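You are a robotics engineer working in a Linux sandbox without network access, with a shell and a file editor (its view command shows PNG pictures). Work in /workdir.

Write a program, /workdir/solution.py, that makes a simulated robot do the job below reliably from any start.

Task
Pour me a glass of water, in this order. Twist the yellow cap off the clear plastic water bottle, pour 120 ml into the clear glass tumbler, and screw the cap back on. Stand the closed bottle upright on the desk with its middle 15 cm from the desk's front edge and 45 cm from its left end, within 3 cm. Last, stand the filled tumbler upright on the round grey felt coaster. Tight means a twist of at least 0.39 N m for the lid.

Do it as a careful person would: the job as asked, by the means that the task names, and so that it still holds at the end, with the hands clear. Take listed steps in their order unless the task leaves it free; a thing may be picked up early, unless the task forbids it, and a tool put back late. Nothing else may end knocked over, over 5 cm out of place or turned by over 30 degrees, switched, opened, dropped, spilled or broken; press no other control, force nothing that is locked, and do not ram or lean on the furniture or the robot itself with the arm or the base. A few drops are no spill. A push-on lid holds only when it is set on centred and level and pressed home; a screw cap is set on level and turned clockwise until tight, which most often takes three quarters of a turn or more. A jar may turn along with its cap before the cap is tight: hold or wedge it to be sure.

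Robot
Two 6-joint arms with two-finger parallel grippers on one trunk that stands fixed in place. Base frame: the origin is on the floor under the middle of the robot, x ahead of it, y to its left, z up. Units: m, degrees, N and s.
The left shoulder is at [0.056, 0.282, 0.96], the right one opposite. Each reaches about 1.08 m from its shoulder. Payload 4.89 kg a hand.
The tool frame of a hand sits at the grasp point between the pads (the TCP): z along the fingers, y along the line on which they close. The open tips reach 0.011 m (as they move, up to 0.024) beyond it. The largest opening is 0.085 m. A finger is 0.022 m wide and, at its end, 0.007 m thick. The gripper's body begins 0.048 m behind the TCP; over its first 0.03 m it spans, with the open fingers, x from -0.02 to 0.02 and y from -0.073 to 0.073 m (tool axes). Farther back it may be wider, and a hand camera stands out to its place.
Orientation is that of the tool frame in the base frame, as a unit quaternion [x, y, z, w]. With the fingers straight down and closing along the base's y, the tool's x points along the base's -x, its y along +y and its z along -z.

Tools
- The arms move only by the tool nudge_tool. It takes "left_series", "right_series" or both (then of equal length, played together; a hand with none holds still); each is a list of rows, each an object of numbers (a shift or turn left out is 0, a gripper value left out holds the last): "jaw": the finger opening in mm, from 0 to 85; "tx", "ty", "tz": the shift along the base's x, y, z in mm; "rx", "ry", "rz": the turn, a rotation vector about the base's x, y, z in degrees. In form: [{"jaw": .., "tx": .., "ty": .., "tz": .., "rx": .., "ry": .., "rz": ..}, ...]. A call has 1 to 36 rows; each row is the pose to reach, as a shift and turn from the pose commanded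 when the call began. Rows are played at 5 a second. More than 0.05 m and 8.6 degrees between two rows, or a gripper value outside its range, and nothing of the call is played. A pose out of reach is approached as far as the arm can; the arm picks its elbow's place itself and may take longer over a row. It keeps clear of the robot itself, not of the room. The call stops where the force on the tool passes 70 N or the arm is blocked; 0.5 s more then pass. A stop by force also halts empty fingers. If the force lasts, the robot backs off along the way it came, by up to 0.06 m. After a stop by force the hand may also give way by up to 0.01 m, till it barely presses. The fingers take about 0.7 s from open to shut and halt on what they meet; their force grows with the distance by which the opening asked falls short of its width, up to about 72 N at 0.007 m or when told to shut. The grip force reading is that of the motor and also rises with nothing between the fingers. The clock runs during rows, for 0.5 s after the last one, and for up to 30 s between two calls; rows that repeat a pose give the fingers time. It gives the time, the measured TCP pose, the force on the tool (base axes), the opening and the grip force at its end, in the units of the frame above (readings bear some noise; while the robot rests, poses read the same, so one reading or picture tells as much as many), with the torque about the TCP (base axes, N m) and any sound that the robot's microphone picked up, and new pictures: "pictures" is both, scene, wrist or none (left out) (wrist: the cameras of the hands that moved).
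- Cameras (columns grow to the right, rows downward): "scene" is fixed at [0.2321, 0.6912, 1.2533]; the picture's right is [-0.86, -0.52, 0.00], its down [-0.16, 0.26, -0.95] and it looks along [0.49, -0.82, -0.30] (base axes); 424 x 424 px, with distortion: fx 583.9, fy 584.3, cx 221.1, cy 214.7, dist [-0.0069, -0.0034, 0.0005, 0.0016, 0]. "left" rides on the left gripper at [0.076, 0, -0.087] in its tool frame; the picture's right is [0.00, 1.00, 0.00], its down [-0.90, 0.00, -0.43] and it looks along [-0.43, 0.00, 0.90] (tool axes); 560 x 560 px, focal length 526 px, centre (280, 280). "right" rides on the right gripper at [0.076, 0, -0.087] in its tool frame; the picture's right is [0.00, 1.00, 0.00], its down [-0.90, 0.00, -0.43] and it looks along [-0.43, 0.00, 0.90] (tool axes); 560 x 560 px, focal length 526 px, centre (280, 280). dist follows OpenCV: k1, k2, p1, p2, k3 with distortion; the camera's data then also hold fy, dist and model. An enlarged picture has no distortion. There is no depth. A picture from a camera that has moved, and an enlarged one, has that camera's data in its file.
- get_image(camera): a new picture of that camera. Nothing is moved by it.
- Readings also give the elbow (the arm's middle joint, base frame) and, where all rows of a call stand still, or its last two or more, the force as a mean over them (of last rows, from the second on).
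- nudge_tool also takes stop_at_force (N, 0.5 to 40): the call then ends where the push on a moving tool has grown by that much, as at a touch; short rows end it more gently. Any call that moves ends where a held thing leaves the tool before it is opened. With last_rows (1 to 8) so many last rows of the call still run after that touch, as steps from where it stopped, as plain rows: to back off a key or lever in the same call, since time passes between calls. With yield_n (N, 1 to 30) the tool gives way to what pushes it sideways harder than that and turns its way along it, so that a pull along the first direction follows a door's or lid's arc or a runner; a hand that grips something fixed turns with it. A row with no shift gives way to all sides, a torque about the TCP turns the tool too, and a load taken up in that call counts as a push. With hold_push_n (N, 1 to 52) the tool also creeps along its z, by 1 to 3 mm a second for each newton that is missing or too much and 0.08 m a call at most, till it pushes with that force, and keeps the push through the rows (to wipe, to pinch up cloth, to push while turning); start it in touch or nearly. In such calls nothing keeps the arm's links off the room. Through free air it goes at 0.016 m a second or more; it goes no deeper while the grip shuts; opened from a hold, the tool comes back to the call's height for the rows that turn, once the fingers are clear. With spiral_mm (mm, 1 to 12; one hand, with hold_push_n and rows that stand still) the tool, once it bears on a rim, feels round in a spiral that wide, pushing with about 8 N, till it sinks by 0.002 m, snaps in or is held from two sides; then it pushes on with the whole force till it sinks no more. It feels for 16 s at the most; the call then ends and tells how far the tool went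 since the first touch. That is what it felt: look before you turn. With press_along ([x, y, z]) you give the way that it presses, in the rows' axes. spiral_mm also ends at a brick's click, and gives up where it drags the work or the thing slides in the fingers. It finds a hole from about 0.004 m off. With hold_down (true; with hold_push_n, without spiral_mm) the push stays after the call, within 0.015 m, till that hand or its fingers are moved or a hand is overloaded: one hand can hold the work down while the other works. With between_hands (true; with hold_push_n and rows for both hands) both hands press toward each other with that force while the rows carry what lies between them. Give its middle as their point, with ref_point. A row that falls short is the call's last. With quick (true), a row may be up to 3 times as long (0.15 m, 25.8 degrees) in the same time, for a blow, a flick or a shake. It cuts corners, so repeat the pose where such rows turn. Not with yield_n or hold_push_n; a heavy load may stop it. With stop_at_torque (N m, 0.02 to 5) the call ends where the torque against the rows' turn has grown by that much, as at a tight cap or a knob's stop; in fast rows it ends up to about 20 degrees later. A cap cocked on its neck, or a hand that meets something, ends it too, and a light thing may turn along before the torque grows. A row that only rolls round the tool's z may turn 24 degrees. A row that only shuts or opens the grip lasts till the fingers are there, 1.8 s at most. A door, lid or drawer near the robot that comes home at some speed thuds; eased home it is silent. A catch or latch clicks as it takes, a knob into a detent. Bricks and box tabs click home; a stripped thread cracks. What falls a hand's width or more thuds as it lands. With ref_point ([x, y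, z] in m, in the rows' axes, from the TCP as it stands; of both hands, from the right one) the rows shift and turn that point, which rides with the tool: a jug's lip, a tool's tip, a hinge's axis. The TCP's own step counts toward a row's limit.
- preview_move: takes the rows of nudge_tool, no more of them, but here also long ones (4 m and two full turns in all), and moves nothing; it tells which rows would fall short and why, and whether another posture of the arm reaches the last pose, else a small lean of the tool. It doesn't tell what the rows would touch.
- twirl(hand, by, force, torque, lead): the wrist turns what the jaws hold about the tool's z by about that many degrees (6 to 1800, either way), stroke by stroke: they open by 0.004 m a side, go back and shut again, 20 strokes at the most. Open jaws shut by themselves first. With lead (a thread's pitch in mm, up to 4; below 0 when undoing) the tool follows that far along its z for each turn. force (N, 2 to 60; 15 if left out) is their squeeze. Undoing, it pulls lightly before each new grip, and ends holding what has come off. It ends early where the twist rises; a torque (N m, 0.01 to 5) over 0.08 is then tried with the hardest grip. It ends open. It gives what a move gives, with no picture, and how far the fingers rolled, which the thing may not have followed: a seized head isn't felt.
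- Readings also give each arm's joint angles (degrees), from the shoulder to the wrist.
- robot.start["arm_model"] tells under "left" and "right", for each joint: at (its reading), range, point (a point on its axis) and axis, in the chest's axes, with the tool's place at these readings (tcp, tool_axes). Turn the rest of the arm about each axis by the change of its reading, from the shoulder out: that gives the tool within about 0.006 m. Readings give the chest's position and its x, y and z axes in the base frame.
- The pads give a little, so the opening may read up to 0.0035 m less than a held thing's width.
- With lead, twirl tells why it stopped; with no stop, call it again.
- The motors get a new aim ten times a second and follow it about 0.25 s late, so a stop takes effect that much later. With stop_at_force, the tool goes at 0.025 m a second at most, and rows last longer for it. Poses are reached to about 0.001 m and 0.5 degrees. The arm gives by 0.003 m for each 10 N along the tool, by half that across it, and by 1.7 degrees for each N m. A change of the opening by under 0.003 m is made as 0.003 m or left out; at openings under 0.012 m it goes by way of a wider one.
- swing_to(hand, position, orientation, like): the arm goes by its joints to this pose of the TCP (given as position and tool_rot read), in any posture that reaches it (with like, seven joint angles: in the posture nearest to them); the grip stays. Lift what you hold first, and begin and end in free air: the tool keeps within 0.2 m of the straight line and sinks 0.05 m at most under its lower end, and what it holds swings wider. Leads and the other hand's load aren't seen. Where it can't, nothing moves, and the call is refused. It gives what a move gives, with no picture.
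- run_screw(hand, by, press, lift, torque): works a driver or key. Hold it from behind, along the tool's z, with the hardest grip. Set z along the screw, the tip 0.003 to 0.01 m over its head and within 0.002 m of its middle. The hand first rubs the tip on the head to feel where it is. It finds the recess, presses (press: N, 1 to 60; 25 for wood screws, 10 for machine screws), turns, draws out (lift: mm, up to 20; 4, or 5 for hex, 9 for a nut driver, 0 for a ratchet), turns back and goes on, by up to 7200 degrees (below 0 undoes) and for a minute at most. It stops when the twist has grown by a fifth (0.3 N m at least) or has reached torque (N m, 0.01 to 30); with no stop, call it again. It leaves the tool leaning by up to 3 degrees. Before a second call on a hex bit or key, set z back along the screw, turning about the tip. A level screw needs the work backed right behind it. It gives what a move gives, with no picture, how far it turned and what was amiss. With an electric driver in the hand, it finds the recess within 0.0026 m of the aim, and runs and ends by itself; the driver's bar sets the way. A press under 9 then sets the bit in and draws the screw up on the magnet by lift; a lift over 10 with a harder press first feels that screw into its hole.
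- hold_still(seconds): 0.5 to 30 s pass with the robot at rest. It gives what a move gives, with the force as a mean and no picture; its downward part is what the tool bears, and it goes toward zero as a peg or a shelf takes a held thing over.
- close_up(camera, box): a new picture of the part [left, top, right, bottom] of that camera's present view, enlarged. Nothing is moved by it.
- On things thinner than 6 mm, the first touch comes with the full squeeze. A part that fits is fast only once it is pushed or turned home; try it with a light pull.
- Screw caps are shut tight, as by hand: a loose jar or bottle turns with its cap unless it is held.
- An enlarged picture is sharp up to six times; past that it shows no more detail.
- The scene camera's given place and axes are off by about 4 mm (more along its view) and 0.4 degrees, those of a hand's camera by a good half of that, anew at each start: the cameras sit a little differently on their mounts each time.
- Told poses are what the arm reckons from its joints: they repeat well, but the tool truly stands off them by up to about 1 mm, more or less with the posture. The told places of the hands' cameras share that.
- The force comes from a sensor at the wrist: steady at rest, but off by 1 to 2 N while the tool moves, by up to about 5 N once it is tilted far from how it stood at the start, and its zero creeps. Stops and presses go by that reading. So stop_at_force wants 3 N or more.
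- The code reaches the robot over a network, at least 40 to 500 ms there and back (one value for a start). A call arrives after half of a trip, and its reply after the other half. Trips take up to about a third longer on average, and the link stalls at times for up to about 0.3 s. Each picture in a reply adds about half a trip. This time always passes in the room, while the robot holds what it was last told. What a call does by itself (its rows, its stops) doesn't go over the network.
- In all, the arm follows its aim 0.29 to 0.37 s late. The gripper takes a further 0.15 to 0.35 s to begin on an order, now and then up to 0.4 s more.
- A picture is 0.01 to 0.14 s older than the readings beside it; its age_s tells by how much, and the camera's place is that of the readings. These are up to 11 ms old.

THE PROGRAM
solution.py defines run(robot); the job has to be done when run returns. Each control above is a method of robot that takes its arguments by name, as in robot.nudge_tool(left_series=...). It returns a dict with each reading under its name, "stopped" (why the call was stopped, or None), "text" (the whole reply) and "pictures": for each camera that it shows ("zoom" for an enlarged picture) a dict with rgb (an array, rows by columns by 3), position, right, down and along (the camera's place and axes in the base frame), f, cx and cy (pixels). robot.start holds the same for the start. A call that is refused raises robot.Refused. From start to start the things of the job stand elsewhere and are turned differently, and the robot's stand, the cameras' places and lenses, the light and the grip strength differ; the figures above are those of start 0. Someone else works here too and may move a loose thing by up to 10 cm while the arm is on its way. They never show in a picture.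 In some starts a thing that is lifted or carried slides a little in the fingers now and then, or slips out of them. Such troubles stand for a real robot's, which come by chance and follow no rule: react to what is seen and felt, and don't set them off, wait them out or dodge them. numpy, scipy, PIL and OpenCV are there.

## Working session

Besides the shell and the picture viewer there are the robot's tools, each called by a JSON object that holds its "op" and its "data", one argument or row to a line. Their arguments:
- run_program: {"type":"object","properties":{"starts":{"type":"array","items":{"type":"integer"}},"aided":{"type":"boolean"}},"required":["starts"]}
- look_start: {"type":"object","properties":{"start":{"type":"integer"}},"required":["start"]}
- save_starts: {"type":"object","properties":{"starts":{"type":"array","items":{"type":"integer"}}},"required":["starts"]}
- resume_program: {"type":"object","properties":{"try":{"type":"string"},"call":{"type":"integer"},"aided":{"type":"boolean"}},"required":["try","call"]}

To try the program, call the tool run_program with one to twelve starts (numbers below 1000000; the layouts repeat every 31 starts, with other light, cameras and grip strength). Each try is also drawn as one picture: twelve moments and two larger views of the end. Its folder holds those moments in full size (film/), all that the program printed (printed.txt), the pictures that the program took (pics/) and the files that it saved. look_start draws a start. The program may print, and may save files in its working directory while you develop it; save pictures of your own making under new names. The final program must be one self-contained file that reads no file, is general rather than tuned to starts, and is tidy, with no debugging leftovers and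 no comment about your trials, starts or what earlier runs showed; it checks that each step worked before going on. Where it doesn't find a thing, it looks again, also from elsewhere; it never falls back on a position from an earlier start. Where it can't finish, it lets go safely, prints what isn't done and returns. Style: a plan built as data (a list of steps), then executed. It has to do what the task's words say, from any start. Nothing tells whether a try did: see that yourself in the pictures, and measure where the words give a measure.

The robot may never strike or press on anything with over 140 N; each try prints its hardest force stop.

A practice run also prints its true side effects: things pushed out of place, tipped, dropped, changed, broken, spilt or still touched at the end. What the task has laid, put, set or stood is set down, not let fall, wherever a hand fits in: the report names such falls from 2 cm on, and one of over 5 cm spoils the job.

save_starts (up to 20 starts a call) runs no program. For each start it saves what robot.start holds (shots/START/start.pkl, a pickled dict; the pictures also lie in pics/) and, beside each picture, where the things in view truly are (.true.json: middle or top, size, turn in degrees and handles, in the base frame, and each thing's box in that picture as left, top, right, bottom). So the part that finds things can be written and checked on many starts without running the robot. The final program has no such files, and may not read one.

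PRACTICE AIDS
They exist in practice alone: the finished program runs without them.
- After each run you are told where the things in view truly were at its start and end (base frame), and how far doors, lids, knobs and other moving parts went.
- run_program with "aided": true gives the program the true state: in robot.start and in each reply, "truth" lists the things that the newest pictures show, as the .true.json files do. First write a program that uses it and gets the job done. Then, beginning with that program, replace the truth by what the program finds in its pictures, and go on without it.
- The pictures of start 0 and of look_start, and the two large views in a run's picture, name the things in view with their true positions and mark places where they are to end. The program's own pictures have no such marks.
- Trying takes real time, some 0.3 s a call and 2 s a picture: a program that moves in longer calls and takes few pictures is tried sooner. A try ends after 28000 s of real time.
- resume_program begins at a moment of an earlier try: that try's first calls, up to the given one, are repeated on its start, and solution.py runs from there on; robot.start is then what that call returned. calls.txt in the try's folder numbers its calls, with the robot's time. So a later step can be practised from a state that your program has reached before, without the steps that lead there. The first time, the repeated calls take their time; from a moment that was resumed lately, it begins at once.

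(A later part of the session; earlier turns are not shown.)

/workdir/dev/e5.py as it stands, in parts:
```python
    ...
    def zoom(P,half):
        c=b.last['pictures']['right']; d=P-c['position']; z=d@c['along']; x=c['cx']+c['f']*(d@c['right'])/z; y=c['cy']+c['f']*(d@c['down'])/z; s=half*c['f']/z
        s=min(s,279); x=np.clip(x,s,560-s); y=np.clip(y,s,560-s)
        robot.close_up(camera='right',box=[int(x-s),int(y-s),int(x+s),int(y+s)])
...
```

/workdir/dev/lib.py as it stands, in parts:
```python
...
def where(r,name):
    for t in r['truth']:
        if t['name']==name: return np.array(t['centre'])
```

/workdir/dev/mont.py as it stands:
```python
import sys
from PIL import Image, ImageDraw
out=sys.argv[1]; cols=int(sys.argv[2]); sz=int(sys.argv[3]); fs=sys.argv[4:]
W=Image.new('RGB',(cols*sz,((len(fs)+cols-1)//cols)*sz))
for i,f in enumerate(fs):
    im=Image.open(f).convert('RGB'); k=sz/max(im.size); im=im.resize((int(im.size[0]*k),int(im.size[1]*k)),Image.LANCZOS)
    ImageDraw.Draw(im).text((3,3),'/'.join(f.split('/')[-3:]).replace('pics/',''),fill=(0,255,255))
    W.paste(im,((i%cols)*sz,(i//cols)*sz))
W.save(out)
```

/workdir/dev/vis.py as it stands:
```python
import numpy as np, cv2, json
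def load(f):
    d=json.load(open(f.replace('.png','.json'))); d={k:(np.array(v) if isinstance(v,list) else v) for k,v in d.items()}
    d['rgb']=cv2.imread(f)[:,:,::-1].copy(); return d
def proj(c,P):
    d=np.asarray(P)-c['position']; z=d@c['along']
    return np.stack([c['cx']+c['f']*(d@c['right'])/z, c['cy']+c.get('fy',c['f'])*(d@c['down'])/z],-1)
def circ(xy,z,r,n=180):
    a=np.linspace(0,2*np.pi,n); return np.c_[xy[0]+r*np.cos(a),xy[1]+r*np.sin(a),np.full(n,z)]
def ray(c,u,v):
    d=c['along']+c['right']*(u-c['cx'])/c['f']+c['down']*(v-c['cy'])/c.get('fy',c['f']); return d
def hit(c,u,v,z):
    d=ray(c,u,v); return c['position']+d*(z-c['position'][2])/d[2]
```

{"op": "run_program", "data": {
  "starts": [0,9,15,14],
  "aided": true
}}

```text
start 0: the program ran to its end; ended at 23 s after 15 calls; force stops 0; side effects: none; picture: runs/008_start0/film.png
truly, at the start (base frame, m): water bottle middle [0.716, 0.21, 0.856], turned -105.0 degrees; tumbler middle [0.838, -0.045, 0.796], turned 95.0 degrees; desk front strip top [0.81, -0.55, 0.75], turned -90.0 degrees; grey felt coaster middle [0.885, -0.181, 0.752], turned 83.0 degrees; lid middle [0.716, 0.21, 0.96], turned -105.0 degrees
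truly, at the end (base frame, m): water bottle middle [0.716, 0.21, 0.856], turned -105.0 degrees; tumbler middle [0.886, -0.181, 0.801], turned 86.0 degrees; desk front strip top [0.81, -0.55, 0.75], turned -90.0 degrees; grey felt coaster middle [0.885, -0.181, 0.752], turned 83.0 degrees; phone charging plug middle [0.963, -0.259, 0.753], turned -98.0 degrees; mobile phone middle [1.083, -0.227, 0.758], turned -92.0 degrees; control key middle [1.11, -0.311, 0.778], slid to -0.0 (shut 0.0, open 0.004); menu key middle [1.11, -0.334, 0.778], slid to -0.0 (shut 0.0, open 0.004); alt key middle [1.11, -0.358, 0.778], slid to -0.0 (shut 0.0, open 0.004); shift key middle [1.129, -0.32, 0.78], slid to -0.0 (shut 0.0, open 0.004); lid middle [0.716, 0.21, 0.96], turned -105.0 degrees; wooden wrist rest middle [1.043, -0.45, 0.762], turned -90.0 degrees; z key middle [1.129, -0.351, 0.78], slid to -0.0 (shut 0.0, open 0.004); caps lock key middle [1.148, -0.315, 0.781], slid to -0.0 (shut 0.0, open 0.004); air conditioner remote middle [1.166, -0.152, 0.762], turned -111.0 degrees; a key middle [1.148, -0.342, 0.781], slid to -0.0 (shut 0.0, open 0.004)
truly, parts that move: remote battery cover slides from 0 (shut) to 50 (open) mm: 0 at the start, 0 to 0 on the way, 0 at the end; remote timer button slides from 0 (shut) to 2 (open) mm: -0 at the start, -0 to -0 on the way, -0 at the end; remote sleep button slides from 0 (shut) to 2 (open) mm: -0 at the start, -0 to -0 on the way, -0 at the end; remote swing button slides from 0 (shut) to 2 (open) mm: -0 at the start, -0 to -0 on the way, -0 at the end; remote minus button slides from 0 (shut) to 2 (open) mm: -0 at the start, -0 to -0 on the way, -0 at the end; control key slides from 0 (shut) to 4 (open) mm: -0 at the start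, -0 to -0 on the way, -0 at the end; remote mode button slides from 0 (shut) to 2 (open) mm: -0 at the start, -0 to -0 on the way, -0 at the end; menu key slides from 0 (shut) to 4 (open) mm: -0 at the start, -0 to -0 on the way, -0 at the end
 t=7.8 p=[0.7685, -0.0718, 0.8153] q=[-0.164, 0.898, 0.073, 0.402] F=[0.2, 0.8, -1.8] M=[0.03, -0.25, -0.12] w=0.0852 g=0.0 j=[15.1, 49.5, 0.0, 98.9, 196.4, 85.8, -3.7]
moved [0. 0. 0.]
 t=11.6 p=[0.838, -0.0448, 0.816] q=[-0.164, 0.898, 0.073, 0.401] F=[-0.5, 0.5, -1.6] M=[0.06, -0.29, -0.08] w=0.0852 g=0.0 j=[15.8, 55.4, 0.0, 84.1, 187.5, 86.3, -3.3]
    T {'name': 'tumbler', 'centre': [0.838, -0.045, 0.796], 'yaw': 95.0, 'tilt': 0, 'foot_top_z': [0.75, 0.842]}
 t=13.2 p=[0.838, -0.0452, 0.8163] q=[-0.167, 0.898, 0.075, 0.401] F=[-0.5, 0.9, -2.4] M=[-0.02, -0.37, -0.13] w=0.0772 g=41.4 j=[15.6, 55.3, 0.0, 84.2, 187.6, 85.9, -3.6]
    T {'name': 'tumbler', 'centre': [0.838, -0.045, 0.796], 'yaw': 96.0, 'tilt': 0, 'foot_top_z': [0.75, 0.842]}
 t=14.3 p=[0.8385, -0.045, 0.8555] q=[-0.162, 0.899, 0.073, 0.4] F=[0.1, 0.5, -4.8] M=[0.08, -0.31, -0.09] w=0.0772 g=41.4 j=[15.8, 51.4, 0.0, 84.6, 183.8, 86.4, -3.1]
    T {'name': 'tumbler', 'centre': [0.838, -0.045, 0.835], 'yaw': 95.0, 'tilt': 0, 'foot_top_z': [0.789, 0.882]}
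    T {'name': 'tumbler', 'centre': [0.815, -0.195, 0.846], 'yaw': 86.0, 'tilt': 1, 'foot_top_z': [0.799, 0.892]}
    T {'name': 'grey felt coaster', 'centre': [0.885, -0.181, 0.752], 'yaw': 83.0, 'tilt': 0, 'foot_top_z': [0.75, 0.755]}
  STOP move stopped in row 10 (right hand): the force on the tool changed by as much as was asked; the commanded pose now lies on the row's line, as far along as the tool got
 t=20.2 p=[0.8854, -0.1807, 0.8212] q=[-0.086, 0.909, 0.038, 0.407] F=[-0.4, 0.4, -4.1] M=[0.05, -0.29, -0.07] w=0.0772 g=42.3 j=[6.2, 54.5, 0.0, 85.1, 187.8, 86.6, -3.1]
    T {'name': 'tumbler', 'centre': [0.886, -0.181, 0.801], 'yaw': 86.0, 'tilt': 0, 'foot_top_z': [0.755, 0.847]}
    T {'name': 'grey felt coaster', 'centre': [0.885, -0.181, 0.752], 'yaw': 83.0, 'tilt': 0, 'foot_top_z': [0.75, 0.755]}

start 9: the program ran to its end; ended at 26 s after 15 calls; force stops 0; side effects: none; picture: runs/008_start9/film.png
truly, at the start (base frame, m): water bottle middle [0.767, 0.193, 0.856], turned -170.0 degrees; tumbler middle [0.904, -0.194, 0.796], turned -178.0 degrees; grey felt coaster middle [0.732, -0.126, 0.752], turned 51.0 degrees; lid middle [0.767, 0.193, 0.96], turned -170.0 degrees
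truly, at the end (base frame, m): water bottle middle [0.767, 0.193, 0.856], turned -170.0 degrees; tumbler middle [0.732, -0.125, 0.801], turned -170.0 degrees; grey felt coaster middle [0.732, -0.126, 0.752], turned 51.0 degrees; lid middle [0.767, 0.193, 0.96], turned -170.0 degrees; pen middle [1.01, 0.01, 0.755], turned -10.0 degrees; mobile phone middle [1.033, -0.327, 0.758], turned -92.0 degrees; remote battery cover middle [1.068, -0.233, 0.754], slid to 0.0 (shut 0.0, open 0.05); remote timer button middle [1.077, -0.247, 0.772], slid to -0.0 (shut 0.0, open 0.002)
truly, parts that move: remote timer button slides from 0 (shut) to 2 (open) mm: -0 at the start, -0 to -0 on the way, -0 at the end; remote battery cover slides from 0 (shut) to 50 (open) mm: 0 at the start, 0 to 0 on the way, 0 at the end; remote sleep button slides from 0 (shut) to 2 (open) mm: -0 at the start, -0 to -0 on the way, -0 at the end; remote swing button slides from 0 (shut) to 2 (open) mm: -0 at the start, -0 to -0 on the way, -0 at the end; remote fan button slides from 0 (shut) to 2 (open) mm: -0 at the start, -0 to -0 on the way, -0 at the end; control key slides from 0 (shut) to 4 (open) mm: -0 at the start, -0 to -0 on the way, -0 at the end; remote minus button slides from 0 (shut) to 2 (open) mm: -0 at the start, -0 to -0 on the way, -0 at the end; remote plus button slides from 0 (shut) to 2 (open) mm: -0 at the start, -0 to -0 on the way, -0 at the end
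 t=8.4 p=[0.8302, -0.2068, 0.8157] q=[-0.08, 0.91, 0.034, 0.405] F=[0.0, 1.7, 0.7] M=[-0.22, 0.06, -0.21] w=0.0853 g=0.0 j=[4.6, 50.0, 0.0, 97.1, 195.0, 86.1, -3.8]
moved [0. 0. 0.]
 t=12.4 p=[0.9033, -0.1942, 0.8159] q=[-0.08, 0.91, 0.034, 0.405] F=[-0.3, 1.7, 0.4] M=[-0.21, 0.02, -0.21] w=0.0853 g=0.1 j=[5.2, 56.2, 0.0, 82.1, 186.2, 86.6, -3.4]
    T {'name': 'tumbler', 'centre': [0.904, -0.194, 0.796], 'yaw': -178.0, 'tilt': 0, 'foot_top_z': [0.75, 0.842]}
 t=15.0 p=[0.9038, -0.195, 0.8161] q=[-0.081, 0.91, 0.034, 0.405] F=[-0.5, 2.1, 0.6] M=[-0.25, 0.02, -0.25] w=0.078 g=41.7 j=[5.1, 56.2, 0.0, 82.0, 186.2, 86.5, -3.4]
    T {'name': 'tumbler', 'centre': [0.904, -0.194, 0.796], 'yaw': -179.0, 'tilt': 0, 'foot_top_z': [0.75, 0.842]}
 t=16.3 p=[0.9045, -0.1932, 0.8552] q=[-0.079, 0.91, 0.038, 0.405] F=[-0.1, 2.2, -1.8] M=[-0.25, 0.07, -0.28] w=0.078 g=41.6 j=[5.2, 52.4, 0.0, 82.4, 182.7, 86.2, -3.0]
    T {'name': 'tumbler', 'centre': [0.905, -0.192, 0.835], 'yaw': -179.0, 'tilt': 0, 'foot_top_z': [0.789, 0.882]}
    T {'name': 'tumbler', 'centre': [0.666, -0.148, 0.846], 'yaw': -170.0, 'tilt': 0, 'foot_top_z': [0.8, 0.892]}
    T {'name': 'grey felt coaster', 'centre': [0.732, -0.126, 0.752], 'yaw': 51.0, 'tilt': 0, 'foot_top_z': [0.75, 0.755]}
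  STOP move stopped in row 9 (right hand): the force on the tool changed by as much as was asked; the commanded pose now lies on the row's line, as far along as the tool got
 t=23.0 p=[0.7322, -0.1257, 0.8212] q=[-0.148, 0.902, 0.064, 0.401] F=[-0.1, 2.2, -0.2] M=[-0.28, 0.05, -0.25] w=0.078 g=42.2 j=[11.4, 44.7, 0.0, 109.2, 201.6, 84.7, -5.0]
    T {'name': 'tumbler', 'centre': [0.732, -0.125, 0.801], 'yaw': -170.0, 'tilt': 0, 'foot_top_z': [0.755, 0.847]}
    T {'name': 'grey felt coaster', 'centre': [0.732, -0.126, 0.752], 'yaw': 51.0, 'tilt': 0, 'foot_top_z': [0.75, 0.755]}

start 15: the program ran to its end; ended at 28 s after 15 calls; force stops 0; side effects: none; picture: runs/008_start15/film.png
truly, at the start (base frame, m): water bottle middle [0.791, 0.306, 0.856], turned 84.0 degrees; tumbler middle [0.99, -0.029, 0.796], turned 3.0 degrees; grey felt coaster middle [0.738, -0.287, 0.752], turned 30.0 degrees; lid middle [0.791, 0.306, 0.96], turned 84.0 degrees
truly, at the end (base frame, m): water bottle middle [0.791, 0.306, 0.856], turned 84.0 degrees; tumbler middle [0.74, -0.288, 0.801], turned -13.0 degrees; grey felt coaster middle [0.738, -0.287, 0.752], turned 30.0 degrees; phone charging plug middle [0.913, -0.309, 0.753], turned -98.0 degrees; lid middle [0.791, 0.306, 0.96], turned 84.0 degrees; mobile phone middle [1.033, -0.276, 0.758], turned -91.0 degrees; wooden wrist rest middle [0.994, -0.5, 0.762], turned -90.0 degrees; phone side button middle [1.057, -0.316, 0.758], slid to -0.0 (shut 0.0, open 0.001); control key middle [1.06, -0.36, 0.778], slid to -0.0 (shut 0.0, open 0.004); menu key middle [1.06, -0.384, 0.778], slid to -0.0 (shut 0.0, open 0.004); alt key middle [1.06, -0.408, 0.778], slid to -0.0 (shut 0.0, open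 0.004); shift key middle [1.079, -0.37, 0.78], slid to -0.0 (shut 0.0, open 0.004); remote timer button middle [1.077, -0.197, 0.772], slid to -0.0 (shut 0.0, open 0.002); z key middle [1.079, -0.401, 0.78], slid to -0.0 (shut 0.0, open 0.004); x key middle [1.079, -0.42, 0.78], slid to -0.0 (shut 0.0, open 0.004); space bar middle [1.06, -0.479, 0.778], slid to -0.0 (shut 0.0, open 0.004)
truly, parts that move: remote sleep button slides from 0 (shut) to 2 (open) mm: -0 at the start, -0 to -0 on the way, -0 at the end; remote timer button slides from 0 (shut) to 2 (open) mm: -0 at the start, -0 to -0 on the way, -0 at the end; remote battery cover slides from 0 (shut) to 50 (open) mm: 0 at the start, 0 to 0 on the way, 0 at the end; remote fan button slides from 0 (shut) to 2 (open) mm: -0 at the start, -0 to -0 on the way, -0 at the end; remote swing button slides from 0 (shut) to 2 (open) mm: -0 at the start, -0 to -0 on the way, -0 at the end; remote plus button slides from 0 (shut) to 2 (open) mm: -0 at the start, -0 to -0 on the way, -0 at the end; remote minus button slides from 0 (shut) to 2 (open) mm: -0 at the start, -0 to -0 on the way, -0 at the end; remote power button slides from 0 (shut) to 2 (open) mm: -0 at the start, -0 to -0 on the way, -0 at the end
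 t=9.1 p=[0.9182, -0.0517, 0.8162] q=[-0.141, 0.902, 0.063, 0.403] F=[0.8, 0.0, 1.8] M=[-0.04, 0.24, 0.07] w=0.0853 g=0.1 j=[14.3, 62.4, 0.0, 67.8, 178.2, 87.4, -2.4]
moved [0. 0. 0.]
 t=13.1 p=[0.9897, -0.0294, 0.8161] q=[-0.141, 0.902, 0.063, 0.403] F=[0.7, 0.0, 1.5] M=[-0.05, 0.21, 0.03] w=0.0853 g=0.0 j=[14.6, 72.5, 0.0, 45.5, 166.1, 87.6, -2.1]
    T {'name': 'tumbler', 'centre': [0.99, -0.029, 0.796], 'yaw': 3.0, 'tilt': 0, 'foot_top_z': [0.75, 0.842]}
 t=15.7 p=[0.9895, -0.0291, 0.8163] q=[-0.141, 0.902, 0.063, 0.404] F=[0.6, -0.2, 1.7] M=[-0.03, 0.2, 0.06] w=0.0779 g=37.0 j=[14.6, 72.5, 0.0, 45.6, 166.2, 87.6, -2.2]
    T {'name': 'tumbler', 'centre': [0.99, -0.029, 0.796], 'yaw': 3.0, 'tilt': 0, 'foot_top_z': [0.75, 0.842]}
 t=16.9 p=[0.9904, -0.029, 0.8559] q=[-0.141, 0.904, 0.063, 0.398] F=[0.7, 0.0, -1.8] M=[-0.02, 0.13, 0.05] w=0.0777 g=34.2 j=[14.6, 69.2, 0.0, 45.7, 162.5, 87.6, -2.1]
    T {'name': 'tumbler', 'centre': [0.993, -0.029, 0.835], 'yaw': -2.0, 'tilt': 2, 'foot_top_z': [0.787, 0.883]}
    T {'name': 'tumbler', 'centre': [0.671, -0.295, 0.845], 'yaw': -14.0, 'tilt': 2, 'foot_top_z': [0.797, 0.893]}
    T {'name': 'grey felt coaster', 'centre': [0.738, -0.287, 0.752], 'yaw': 30.0, 'tilt': 0, 'foot_top_z': [0.75, 0.755]}
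  STOP move stopped in row 8 (right hand): the force on the tool changed by as much as was asked; the commanded pose now lies on the row's line, as far along as the tool got
 t=24.4 p=[0.7383, -0.2868, 0.8226] q=[-0.048, 0.912, 0.025, 0.406] F=[0.4, 1.2, -0.2] M=[-0.1, 0.22, -0.07] w=0.0777 g=33.8 j=[-2.4, 42.0, 0.0, 116.7, 206.4, 83.4, -5.5]
    T {'name': 'tumbler', 'centre': [0.74, -0.288, 0.801], 'yaw': -13.0, 'tilt': 0, 'foot_top_z': [0.755, 0.847]}
    T {'name': 'grey felt coaster', 'centre': [0.738, -0.287, 0.752], 'yaw': 30.0, 'tilt': 0, 'foot_top_z': [0.75, 0.755]}

start 14: the program ran to its end; ended at 25 s after 15 calls; force stops 0; side effects: none; picture: runs/008_start14/film.png
truly, at the start (base frame, m): water bottle middle [0.964, 0.229, 0.856], turned 95.0 degrees; tumbler middle [0.89, -0.104, 0.796], turned -143.0 degrees; grey felt coaster middle [0.765, -0.173, 0.752], turned -174.0 degrees
truly, at the end (base frame, m): water bottle middle [0.964, 0.229, 0.856], turned 95.0 degrees; tumbler middle [0.767, -0.172, 0.801], turned -144.0 degrees; grey felt coaster middle [0.765, -0.173, 0.752], turned -174.0 degrees; phone charging plug middle [0.963, -0.309, 0.753], turned -98.0 degrees; mobile phone middle [1.083, -0.276, 0.758], turned -91.0 degrees; remote battery cover middle [1.118, -0.183, 0.754], slid to 0.0 (shut 0.0, open 0.05); remote timer button middle [1.127, -0.197, 0.772], slid to -0.0 (shut 0.0, open 0.002); remote sleep button middle [1.134, -0.179, 0.772], slid to -0.0 (shut 0.0, open 0.002)
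truly, parts that move: remote battery cover slides from 0 (shut) to 50 (open) mm: 0 at the start, 0 to 0 on the way, 0 at the end; remote timer button slides from 0 (shut) to 2 (open) mm: -0 at the start, -0 to -0 on the way, -0 at the end; remote sleep button slides from 0 (shut) to 2 (open) mm: -0 at the start, -0 to -0 on the way, -0 at the end; remote swing button slides from 0 (shut) to 2 (open) mm: -0 at the start, -0 to -0 on the way, -0 at the end; remote fan button slides from 0 (shut) to 2 (open) mm: -0 at the start, -0 to -0 on the way, -0 at the end; remote minus button slides from 0 (shut) to 2 (open) mm: -0 at the start, -0 to -0 on the way, -0 at the end; remote plus button slides from 0 (shut) to 2 (open) mm: -0 at the start, -0 to -0 on the way, -0 at the end; remote mode button slides from 0 (shut) to 2 (open) mm: -0 at the start, -0 to -0 on the way, -0 at the end
 t=8.4 p=[0.8191, -0.1239, 0.8162] q=[-0.125, 0.904, 0.055, 0.405] F=[0.7, 1.7, -1.5] M=[-0.15, -0.11, -0.16] w=0.0853 g=0.0 j=[10.7, 51.3, 0.0, 94.1, 193.5, 86.3, -3.4]
moved [0. 0. 0.]
 t=12.3 p=[0.889, -0.104, 0.8156] q=[-0.127, 0.905, 0.058, 0.402] F=[0.7, 1.4, -1.6] M=[-0.12, -0.12, -0.15] w=0.0853 g=0.1 j=[11.1, 57.5, 0.0, 79.0, 184.3, 86.2, -3.2]
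    T {'name': 'tumbler', 'centre': [0.89, -0.104, 0.796], 'yaw': -143.0, 'tilt': 0, 'foot_top_z': [0.75, 0.842]}
 t=14.1 p=[0.8889, -0.1041, 0.8158] q=[-0.127, 0.905, 0.058, 0.403] F=[0.8, 1.4, -1.6] M=[-0.13, -0.13, -0.18] w=0.0772 g=38.7 j=[11.1, 57.5, 0.0, 79.0, 184.4, 86.2, -3.2]
    T {'name': 'tumbler', 'centre': [0.89, -0.104, 0.796], 'yaw': -143.0, 'tilt': 0, 'foot_top_z': [0.75, 0.842]}
 t=15.5 p=[0.8902, -0.104, 0.8556] q=[-0.127, 0.905, 0.058, 0.402] F=[1.1, 1.5, -4.6] M=[-0.11, -0.12, -0.17] w=0.0772 g=39.1 j=[11.1, 53.8, 0.0, 79.2, 180.8, 86.2, -3.2]
    T {'name': 'tumbler', 'centre': [0.891, -0.104, 0.836], 'yaw': -143.0, 'tilt': 0, 'foot_top_z': [0.789, 0.882]}
    T {'name': 'tumbler', 'centre': [0.699, -0.191, 0.847], 'yaw': -145.0, 'tilt': 0, 'foot_top_z': [0.801, 0.893]}
    T {'name': 'grey felt coaster', 'centre': [0.765, -0.173, 0.752], 'yaw': -174.0, 'tilt': 0, 'foot_top_z': [0.75, 0.755]}
  STOP move stopped in row 9 (right hand): the force on the tool changed by as much as was asked; the commanded pose now lies on the row's line, as far along as the tool got
 t=21.8 p=[0.7652, -0.1722, 0.8207] q=[-0.113, 0.906, 0.051, 0.404] F=[0.2, 1.6, -4.1] M=[-0.1, -0.2, -0.18] w=0.0772 g=38.1 j=[7.3, 45.8, 0.0, 106.8, 200.3, 84.8, -4.6]
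    T {'name': 'tumbler', 'centre': [0.767, -0.172, 0.801], 'yaw': -144.0, 'tilt': 0, 'foot_top_z': [0.755, 0.847]}
    T {'name': 'grey felt coaster', 'centre': [0.765, -0.173, 0.752], 'yaw': -174.0, 'tilt': 0, 'foot_top_z': [0.75, 0.755]}
```

```bash
cd /workdir/runs; ls 008_start0/pics | grep png | tr '\n' ' '; python3 ../dev/mont.py /tmp/a.png 4 440 $(ls 008_start0/pics/*.png | sed -n '4,10p;12,14p') $(ls 008_start15/pics/*.png | sed -n '7p;12p')
```

```text
000_left.png 000_right.png 000_scene.png 002_right.png 003_zoom.png 004_right.png 006_zoom.png 007_right.png 008_zoom.png 009_right.png 011_right.png 012_right.png 013_right.png 014_right.png 018_right.png 018_scene.png 
```

View /tmp/a.png

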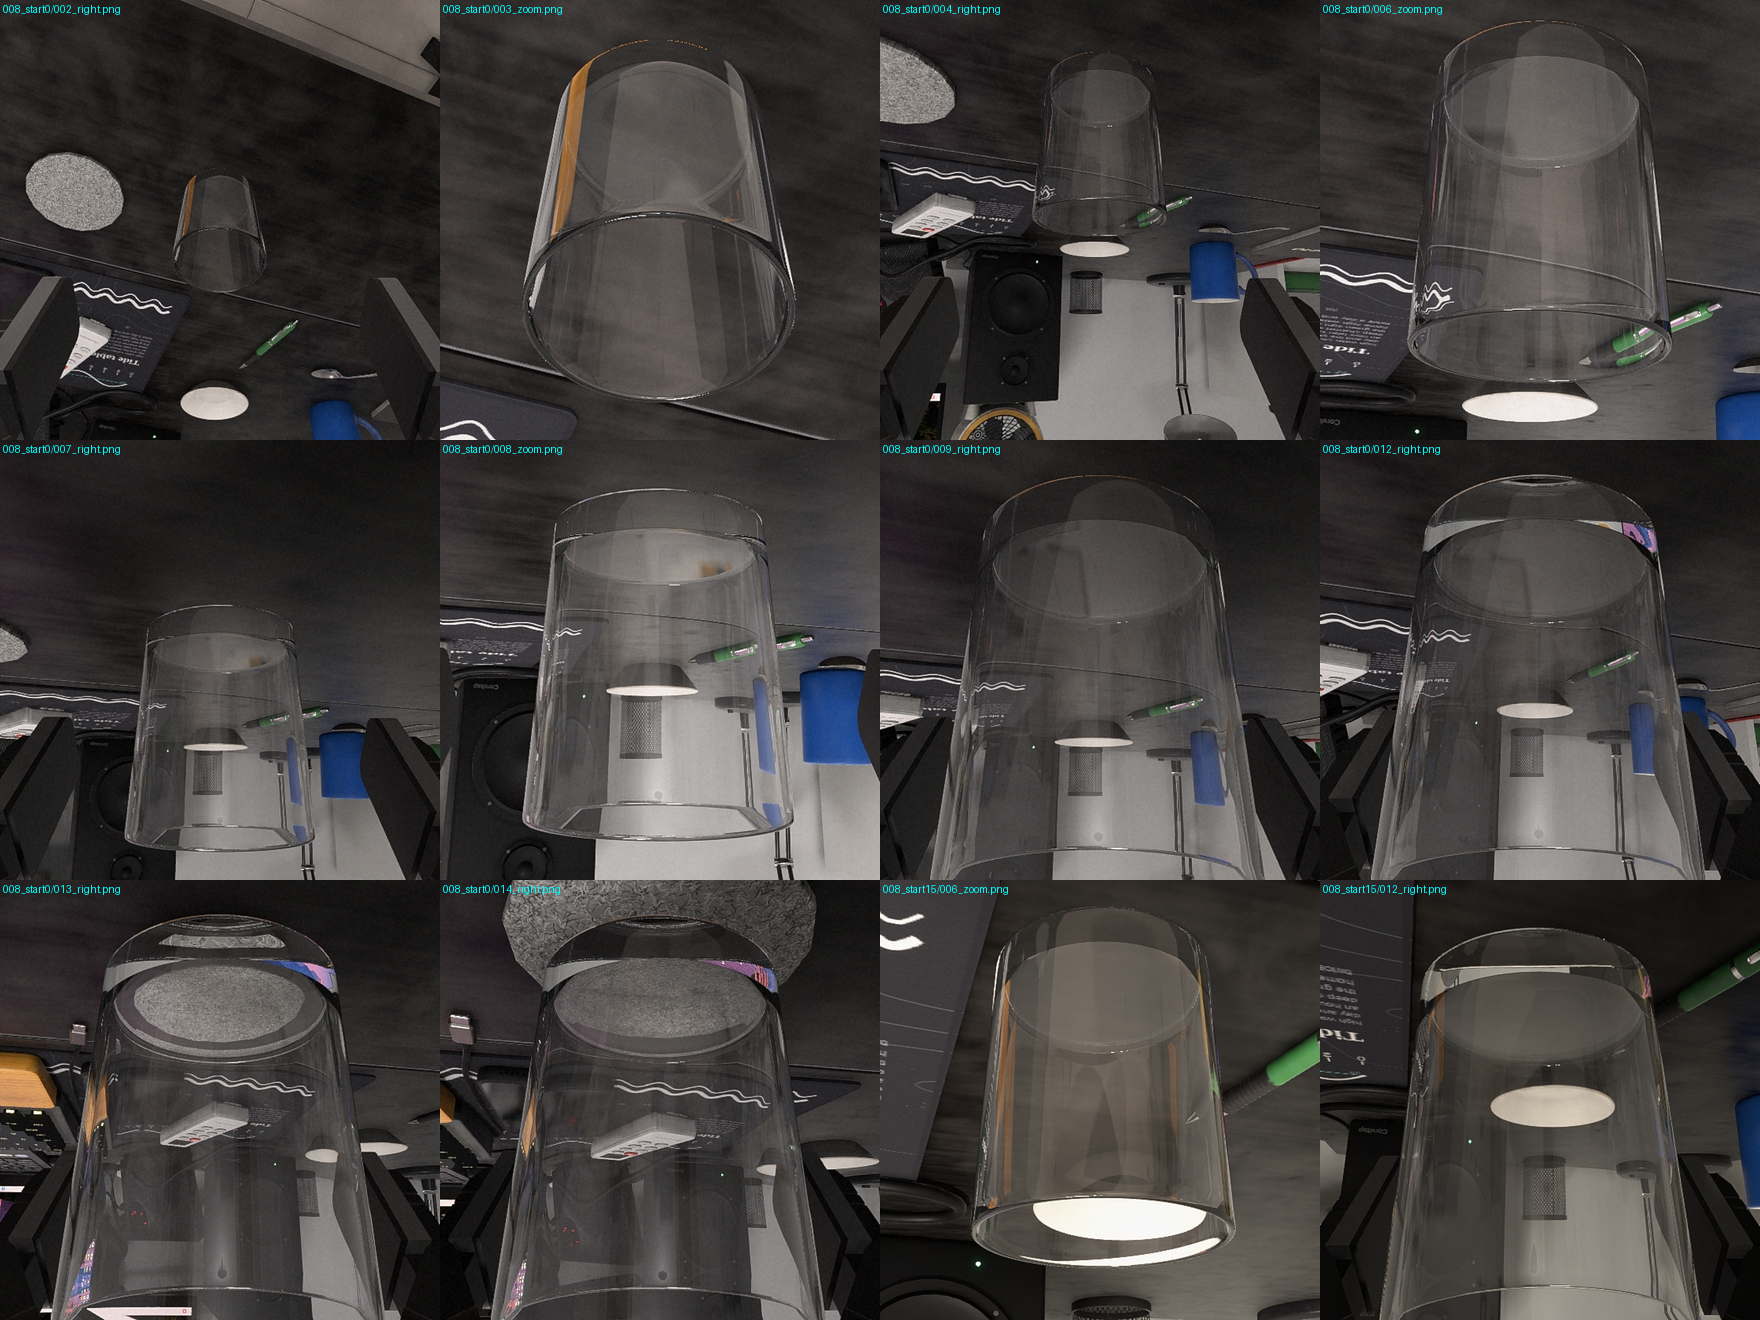

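```bash
cd /workdir/dev; cat >> vis.py <<'EOF'
def field(c,s=1.0,spread=0.8,k=2.5):
    g=np.log(cv2.GaussianBlur(c['rgb'].astype(np.float32).mean(2),(0,0),s)+15)
    gx=cv2.Sobel(g,cv2.CV_32F,1,0)/8; gy=cv2.Sobel(g,cv2.CV_32F,0,1)/8
    m=gx*gx+gy*gy; n=m+k*k*np.median(m)
    F=np.dstack([(gx*gx-gy*gy)/n,2*gx*gy/n])
    return cv2.GaussianBlur(F,(0,0),spread) if spread else F
def samp(F,u):
    sh=u.shape[:-1]; u=u.reshape(-1,sh[-1],2).astype(np.float32)
    return cv2.remap(F,u[...,0],u[...,1],cv2.INTER_LINEAR,borderValue=0).reshape(sh+F.shape[2:])
def sc(c,F,P,Tn):
    u=proj(c,P); t=proj(c,P+1e-3*Tn)-u; n=(t**2).sum(-1)+1e-12
    f=samp(F,u); return -(f[...,0]*(t[...,0]**2-t[...,1]**2)+f[...,1]*2*t[...,0]*t[...,1])/n
EOF
cat > t2.py <<'EOF'
from vis import *
import glob
TT={0:(0.838,-0.045),9:(0.904,-0.194),15:(0.99,-0.029),14:(0.89,-0.104)}
a=np.linspace(0,2*np.pi,120,endpoint=False); U=np.c_[np.cos(a),np.sin(a),0*a]; Tn=np.c_[-np.sin(a),np.cos(a),0*a]
rows=[]
for s,T in TT.items():
  row=[]
  for f in sorted(glob.glob(f'../runs/008_start{s}/pics/*zoom.png')):
    c=load(f); F=field(c,1.0,0.7)
    g=np.arange(-6,6.1,0.5)/1000; D=np.stack(np.meshgrid(g,g,g,indexing='ij'),-1).reshape(-1,1,3)
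    P=np.r_[np.r_[T,0.839]+0.0395*U,np.r_[T,0.757]+0.032*U,np.r_[T,0.75]+0.0355*U]
    S=sc(c,F,P+D,np.r_[Tn,Tn,Tn]).mean(1); d=D[S.argmax(),0]; print(s,f[-12:],d*1000,S.max())
    rs=np.arange(26,44,0.2)/1000; zs=np.arange(745,850,0.2)/1000
    M=np.array([sc(c,F,np.r_[T,z]+d+rs[:,None,None]*U,Tn).mean(1) for z in zs])
    row.append(M)
  rows+=row
A=np.mean(rows,0)
im=np.hstack([np.clip(m*400,0,255) for m in rows+[A*1.5]]).astype(np.uint8)[::-1]
cv2.imwrite('/tmp/a.png',im)
from scipy.ndimage import maximum_filter
for i,j in zip(*np.where((A==maximum_filter(A,7))&(A>0.15))): print(round(zs[i],4),round(rs[j],4),A[i,j].round(2))
EOF
python3 t2.py
```

```text
0 003_zoom.png [-0.5 -1.  -3. ] 0.49300401342474015
0 006_zoom.png [0. 0. 0.] 0.3862003100752023
0 008_zoom.png [4.  0.5 1. ] 0.3017669671332651
9 003_zoom.png [ 5. -1. -6.] 0.5008772252277172
9 006_zoom.png [ 4.5 -0.5  0.5] 0.48057266572360513
9 008_zoom.png [6.  0.  0.5] 0.34055916161572525
15 003_zoom.png [ 1.5  2.  -1. ] 0.5540433862836553
15 006_zoom.png [1.  1.  2.5] 0.4450466252893572
15 008_zoom.png [3. 2. 3.] 0.3566166813319663
14 003_zoom.png [-2.5 -1.   3. ] 0.5587869956154952
14 006_zoom.png [-2. -1.  3.] 0.42021477159546994
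14 008_zoom.png [ 0.  -0.5  3.5] 0.39737121019817373
0.7454 0.0328 0.26
0.7502 0.0356 0.21
0.7564 0.035 0.24
0.7572 0.0322 0.47
0.7602 0.0358 0.22
0.839 0.0394 0.63
0.8482 0.0306 0.17
```

View /tmp/a.png

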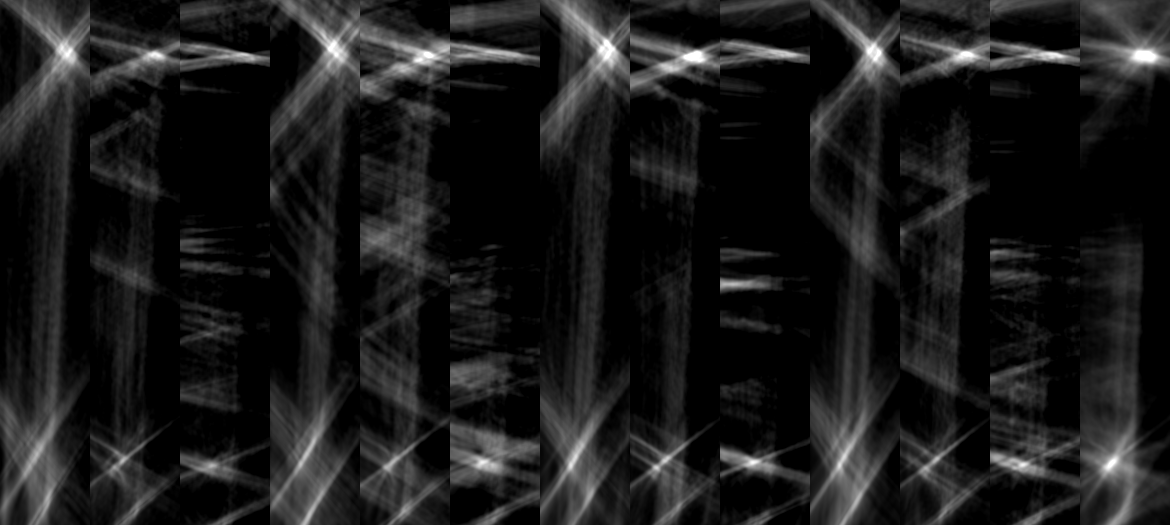

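```bash
cd /workdir/dev; cat > t3.py <<'EOF'
from vis import *
import glob
from scipy.optimize import minimize
from scipy.spatial.transform import Rotation as Rot
TT={0:(0.838,-0.045),9:(0.904,-0.194),15:(0.99,-0.029),14:(0.89,-0.104)}
a=np.linspace(0,2*np.pi,120,endpoint=False); U=np.c_[np.cos(a),np.sin(a),0*a]; Tn=np.c_[-np.sin(a),np.cos(a),0*a]
pics={s:[load(f) for f in sorted(glob.glob(f'../runs/008_start{s}/pics/*zoom.png'))] for s in TT}
def adj(c,x):
    A=np.c_[c['right'],c['down'],c['along']]; d=dict(c); d['position']=c['position']+A@x[:3]/1000
    A=A@Rot.from_rotvec(np.radians(x[3:]/10)).as_matrix(); d['right'],d['down'],d['along']=A.T; return d
def model(c,T,g):
    rr,zr,rf,zf,rb,rt=g/1000; v=c['position'][:2]-T; D=np.linalg.norm(v); a0=np.arctan2(v[1],v[0])
    near=np.cos(a-a0)>0.3
    P=[np.r_[T,0.75+zr]+rr*U,np.r_[T,0.75+zf]+rf*U,(np.r_[T,0.75]+rb*U)[near]]; Ts=[Tn,Tn,Tn[near]]
    h=np.linspace(0.005,0.085,40)
    k=(rt-rb)/0.09; rc=rb+k*(c['position'][2]-0.75)
    for sg in (1,-1):
        an=a0+sg*np.arccos(rc/D); u=np.array([np.cos(an),np.sin(an),0])
        P.append(np.r_[T,0.75]+(rb+k*h)[:,None]*u+h[:,None]*[0,0,1]); Ts.append(np.tile(k*u+[0,0,1],(40,1)))
    return np.vstack(P),np.vstack(Ts)
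g=np.array([38.8,90,32.2,9,35.5,39.8]); X={s:np.zeros(6) for s in TT}
for spread in (4,2,1,0.7):
    for s in TT:
        for c in pics[s]: c['F']=field(c,1.0,spread)
    def S(s,x,g): 
        return sum(sc(adj(c,x),c['F'],*model(c,np.array(TT[s]),g)).mean() for c in pics[s])
    for it in range(3):
        for s in TT: X[s]=minimize(lambda x:-S(s,x,g)+0.002*(x**2).sum(),X[s],method='Powell',bounds=[(v-2,v+2) for v in X[s]],options=dict(xtol=0.05,ftol=1e-3)).x
        g=minimize(lambda g:-sum(S(s,X[s],g) for s in TT),g,method='Powell',bounds=[(v-1,v+1) for v in g],options=dict(xtol=0.05,ftol=1e-3)).x
    print(spread,g.round(1),[(X[s].round(1),round(S(s,X[s],g),2)) for s in TT])
ims=[]
for c in pics[0]:
    im=np.clip(cv2.resize(c['rgb'],None,fx=1.25,fy=1.25)*1.8,0,255).astype(np.uint8)
    for u in proj(adj(c,X[0]),model(c,np.array(TT[0]),g)[0])[::2]: cv2.circle(im,tuple(int(v) for v in (u+.5)*1.25),1,(255,0,0),-1)
    ims.append(im)
cv2.imwrite('/tmp/a.png',np.hstack(ims)[:,:,::-1])
EOF
python3 t3.py
```

```text
4 [38.5 90.2 32.5  9.7 34.4 38.3] [(array([ 0.3,  0.6,  0.1, -2.5,  0.5, -0.7]), np.float64(1.1)), (array([ 1.2,  0.2, -3.3, -0.3,  0.7, -1. ]), np.float64(1.19)), (array([-0.4, -1.6,  0.3, -1.1, -0.7,  0.2]), np.float64(1.3)), (array([ 0.3, -1.3,  3. , -2.1,  0.3, -0.7]), np.float64(1.24))]
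2 [38.5 90.5 32.6 10.1 34.7 39.2] [(array([ 0.2,  0.2, -0. , -3.8,  0.9, -2. ]), np.float64(1.39)), (array([ 1.1,  0.2, -3.6, -0.6,  0.9, -1.2]), np.float64(1.44)), (array([-0.4, -1.6,  0.3, -1.5, -0.8,  0.5]), np.float64(1.6)), (array([ 0.3, -1.2,  3.3, -2.4,  0.2, -1.1]), np.float64(1.52))]
1 [38.4 90.7 32.7 10.2 34.6 39.6] [(array([ 0.3,  0.2, -0.1, -3.9,  0.9, -2. ]), np.float64(1.53)), (array([ 0.7, -0.1, -4. , -1.2,  1.5, -0.6]), np.float64(1.6)), (array([-0.6, -1.9,  0.1, -2.4, -0.4,  0.4]), np.float64(1.81)), (array([ 0.5, -1.4,  3.1, -3. , -0.4, -0.9]), np.float64(1.7))]
0.7 [38.3 90.7 32.8 10.3 34.6 39.6] [(array([ 0.3,  0.1, -0.1, -4. ,  0.9, -1.7]), np.float64(1.57)), (array([ 0.5, -0. , -4.3, -1.3,  1.7, -0.5]), np.float64(1.65)), (array([-0.5, -1.9,  0.1, -2.6, -0.8,  0.4]), np.float64(1.88)), (array([ 0.5, -1.4,  3. , -3.1, -0.5, -1.1]), np.float64(1.75))]
```

View /tmp/a.png

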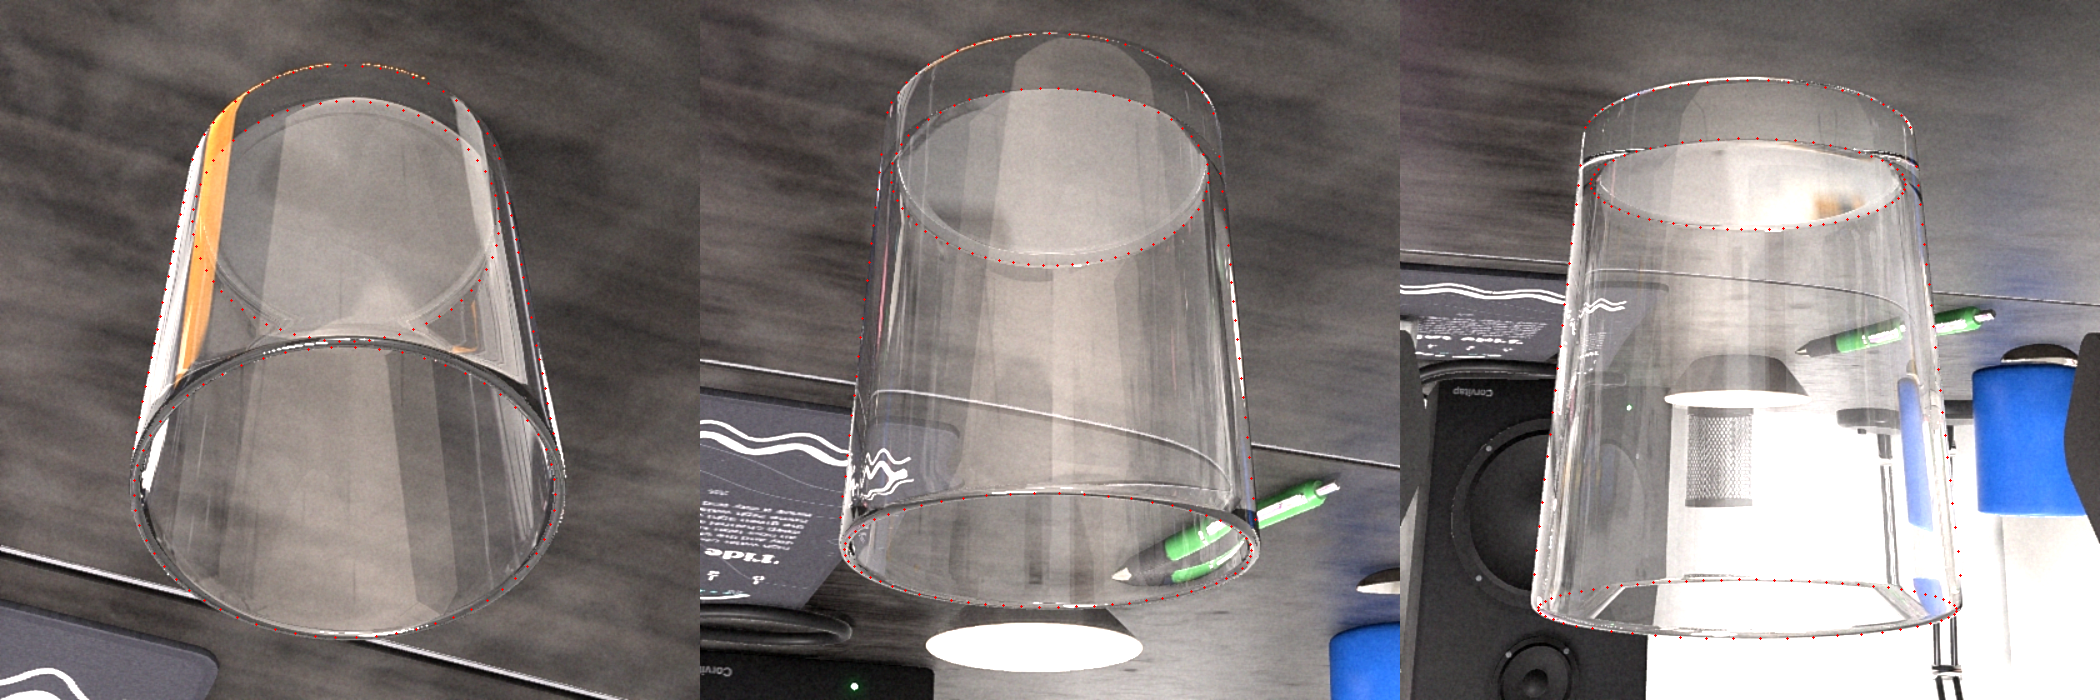

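```bash
cd /workdir/dev; cat >> vis.py <<'EOF'
from scipy.spatial.transform import Rotation as Rot
def adj(c,x):
    A=np.c_[c['right'],c['down'],c['along']]; d=dict(c); d['position']=c['position']+A@x[:3]/1000
    A=A@Rot.from_rotvec(np.radians(np.array(x[3:])/10)).as_matrix(); d['right'],d['down'],d['along']=A.T; return d
def toolcam(c):
    d=dict(c); s=np.radians(25.46); d.update(position=np.array([0.076,0,-0.087]),right=np.array([0,1.,0]),down=np.array([-np.cos(s),0,-np.sin(s)]),along=np.array([-np.sin(s),0,np.cos(s)])); return d
EOF
python3 - <<'EOF'
from vis import *
import pickle
for i in range(3):
    s=pickle.load(open(f'../shots/{i}/start.pkl','rb'))
    for h in ('left','right'):
        R=Rot.from_quat(s[h+'_tool_rot']).as_matrix(); p=s['pictures'][h]
        print(R.T@(p['position']-s[h+'_position']),R.T@p['along'])
ims=[]
for f,x in (('../runs/007_start14/pics/002_right.png',[ 0.5, -1.4,  3. , -3.1, -0.5, -1.1]),('../runs/007_start9/pics/001_right.png',[ 0.5, -0. , -4.3, -1.3,  1.7, -0.5])):
    c=adj(toolcam(load(f)),np.array(x)); k=3
    im=np.clip(cv2.resize(c['rgb'],None,fx=k,fy=k,interpolation=cv2.INTER_CUBIC)*2.0,0,255).astype(np.uint8)
    for sg in (1,-1):
        for X in (0.011,-0.011):
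            for y in (0.0426,0.0496):
                for z in np.arange(-0.025,0.0111,0.002):
                    u=proj(c,np.array([X,sg*y,z])); cv2.circle(im,tuple(int(v) for v in (u+.5)*k),2,(255,0,0),-1)
    ims+= [im[340*k:,:140*k],im[340*k:,420*k:]]
cv2.imwrite('/tmp/a.png',np.hstack(ims)[:,:,::-1])
EOF
```

```text
[ 0.0759 -0.0002 -0.0875] [-4.302e-01  1.000e-04  9.027e-01]
[ 7.55e-02 -1.00e-04 -8.73e-02] [-4.297e-01 -3.000e-04  9.030e-01]
[ 0.07547585  0.0007     -0.08784922] [-0.43080574 -0.001       0.90244019]
[ 0.07572625  0.         -0.08695163] [-4.29794939e-01 -2.00000000e-04  9.02961395e-01]
[ 0.0754      0.0001244  -0.08780042] [-0.4299      0.0015058   0.90289879]
[ 0.0759  0.0003 -0.0868] [-4.303e-01  4.000e-04  9.027e-01]
```

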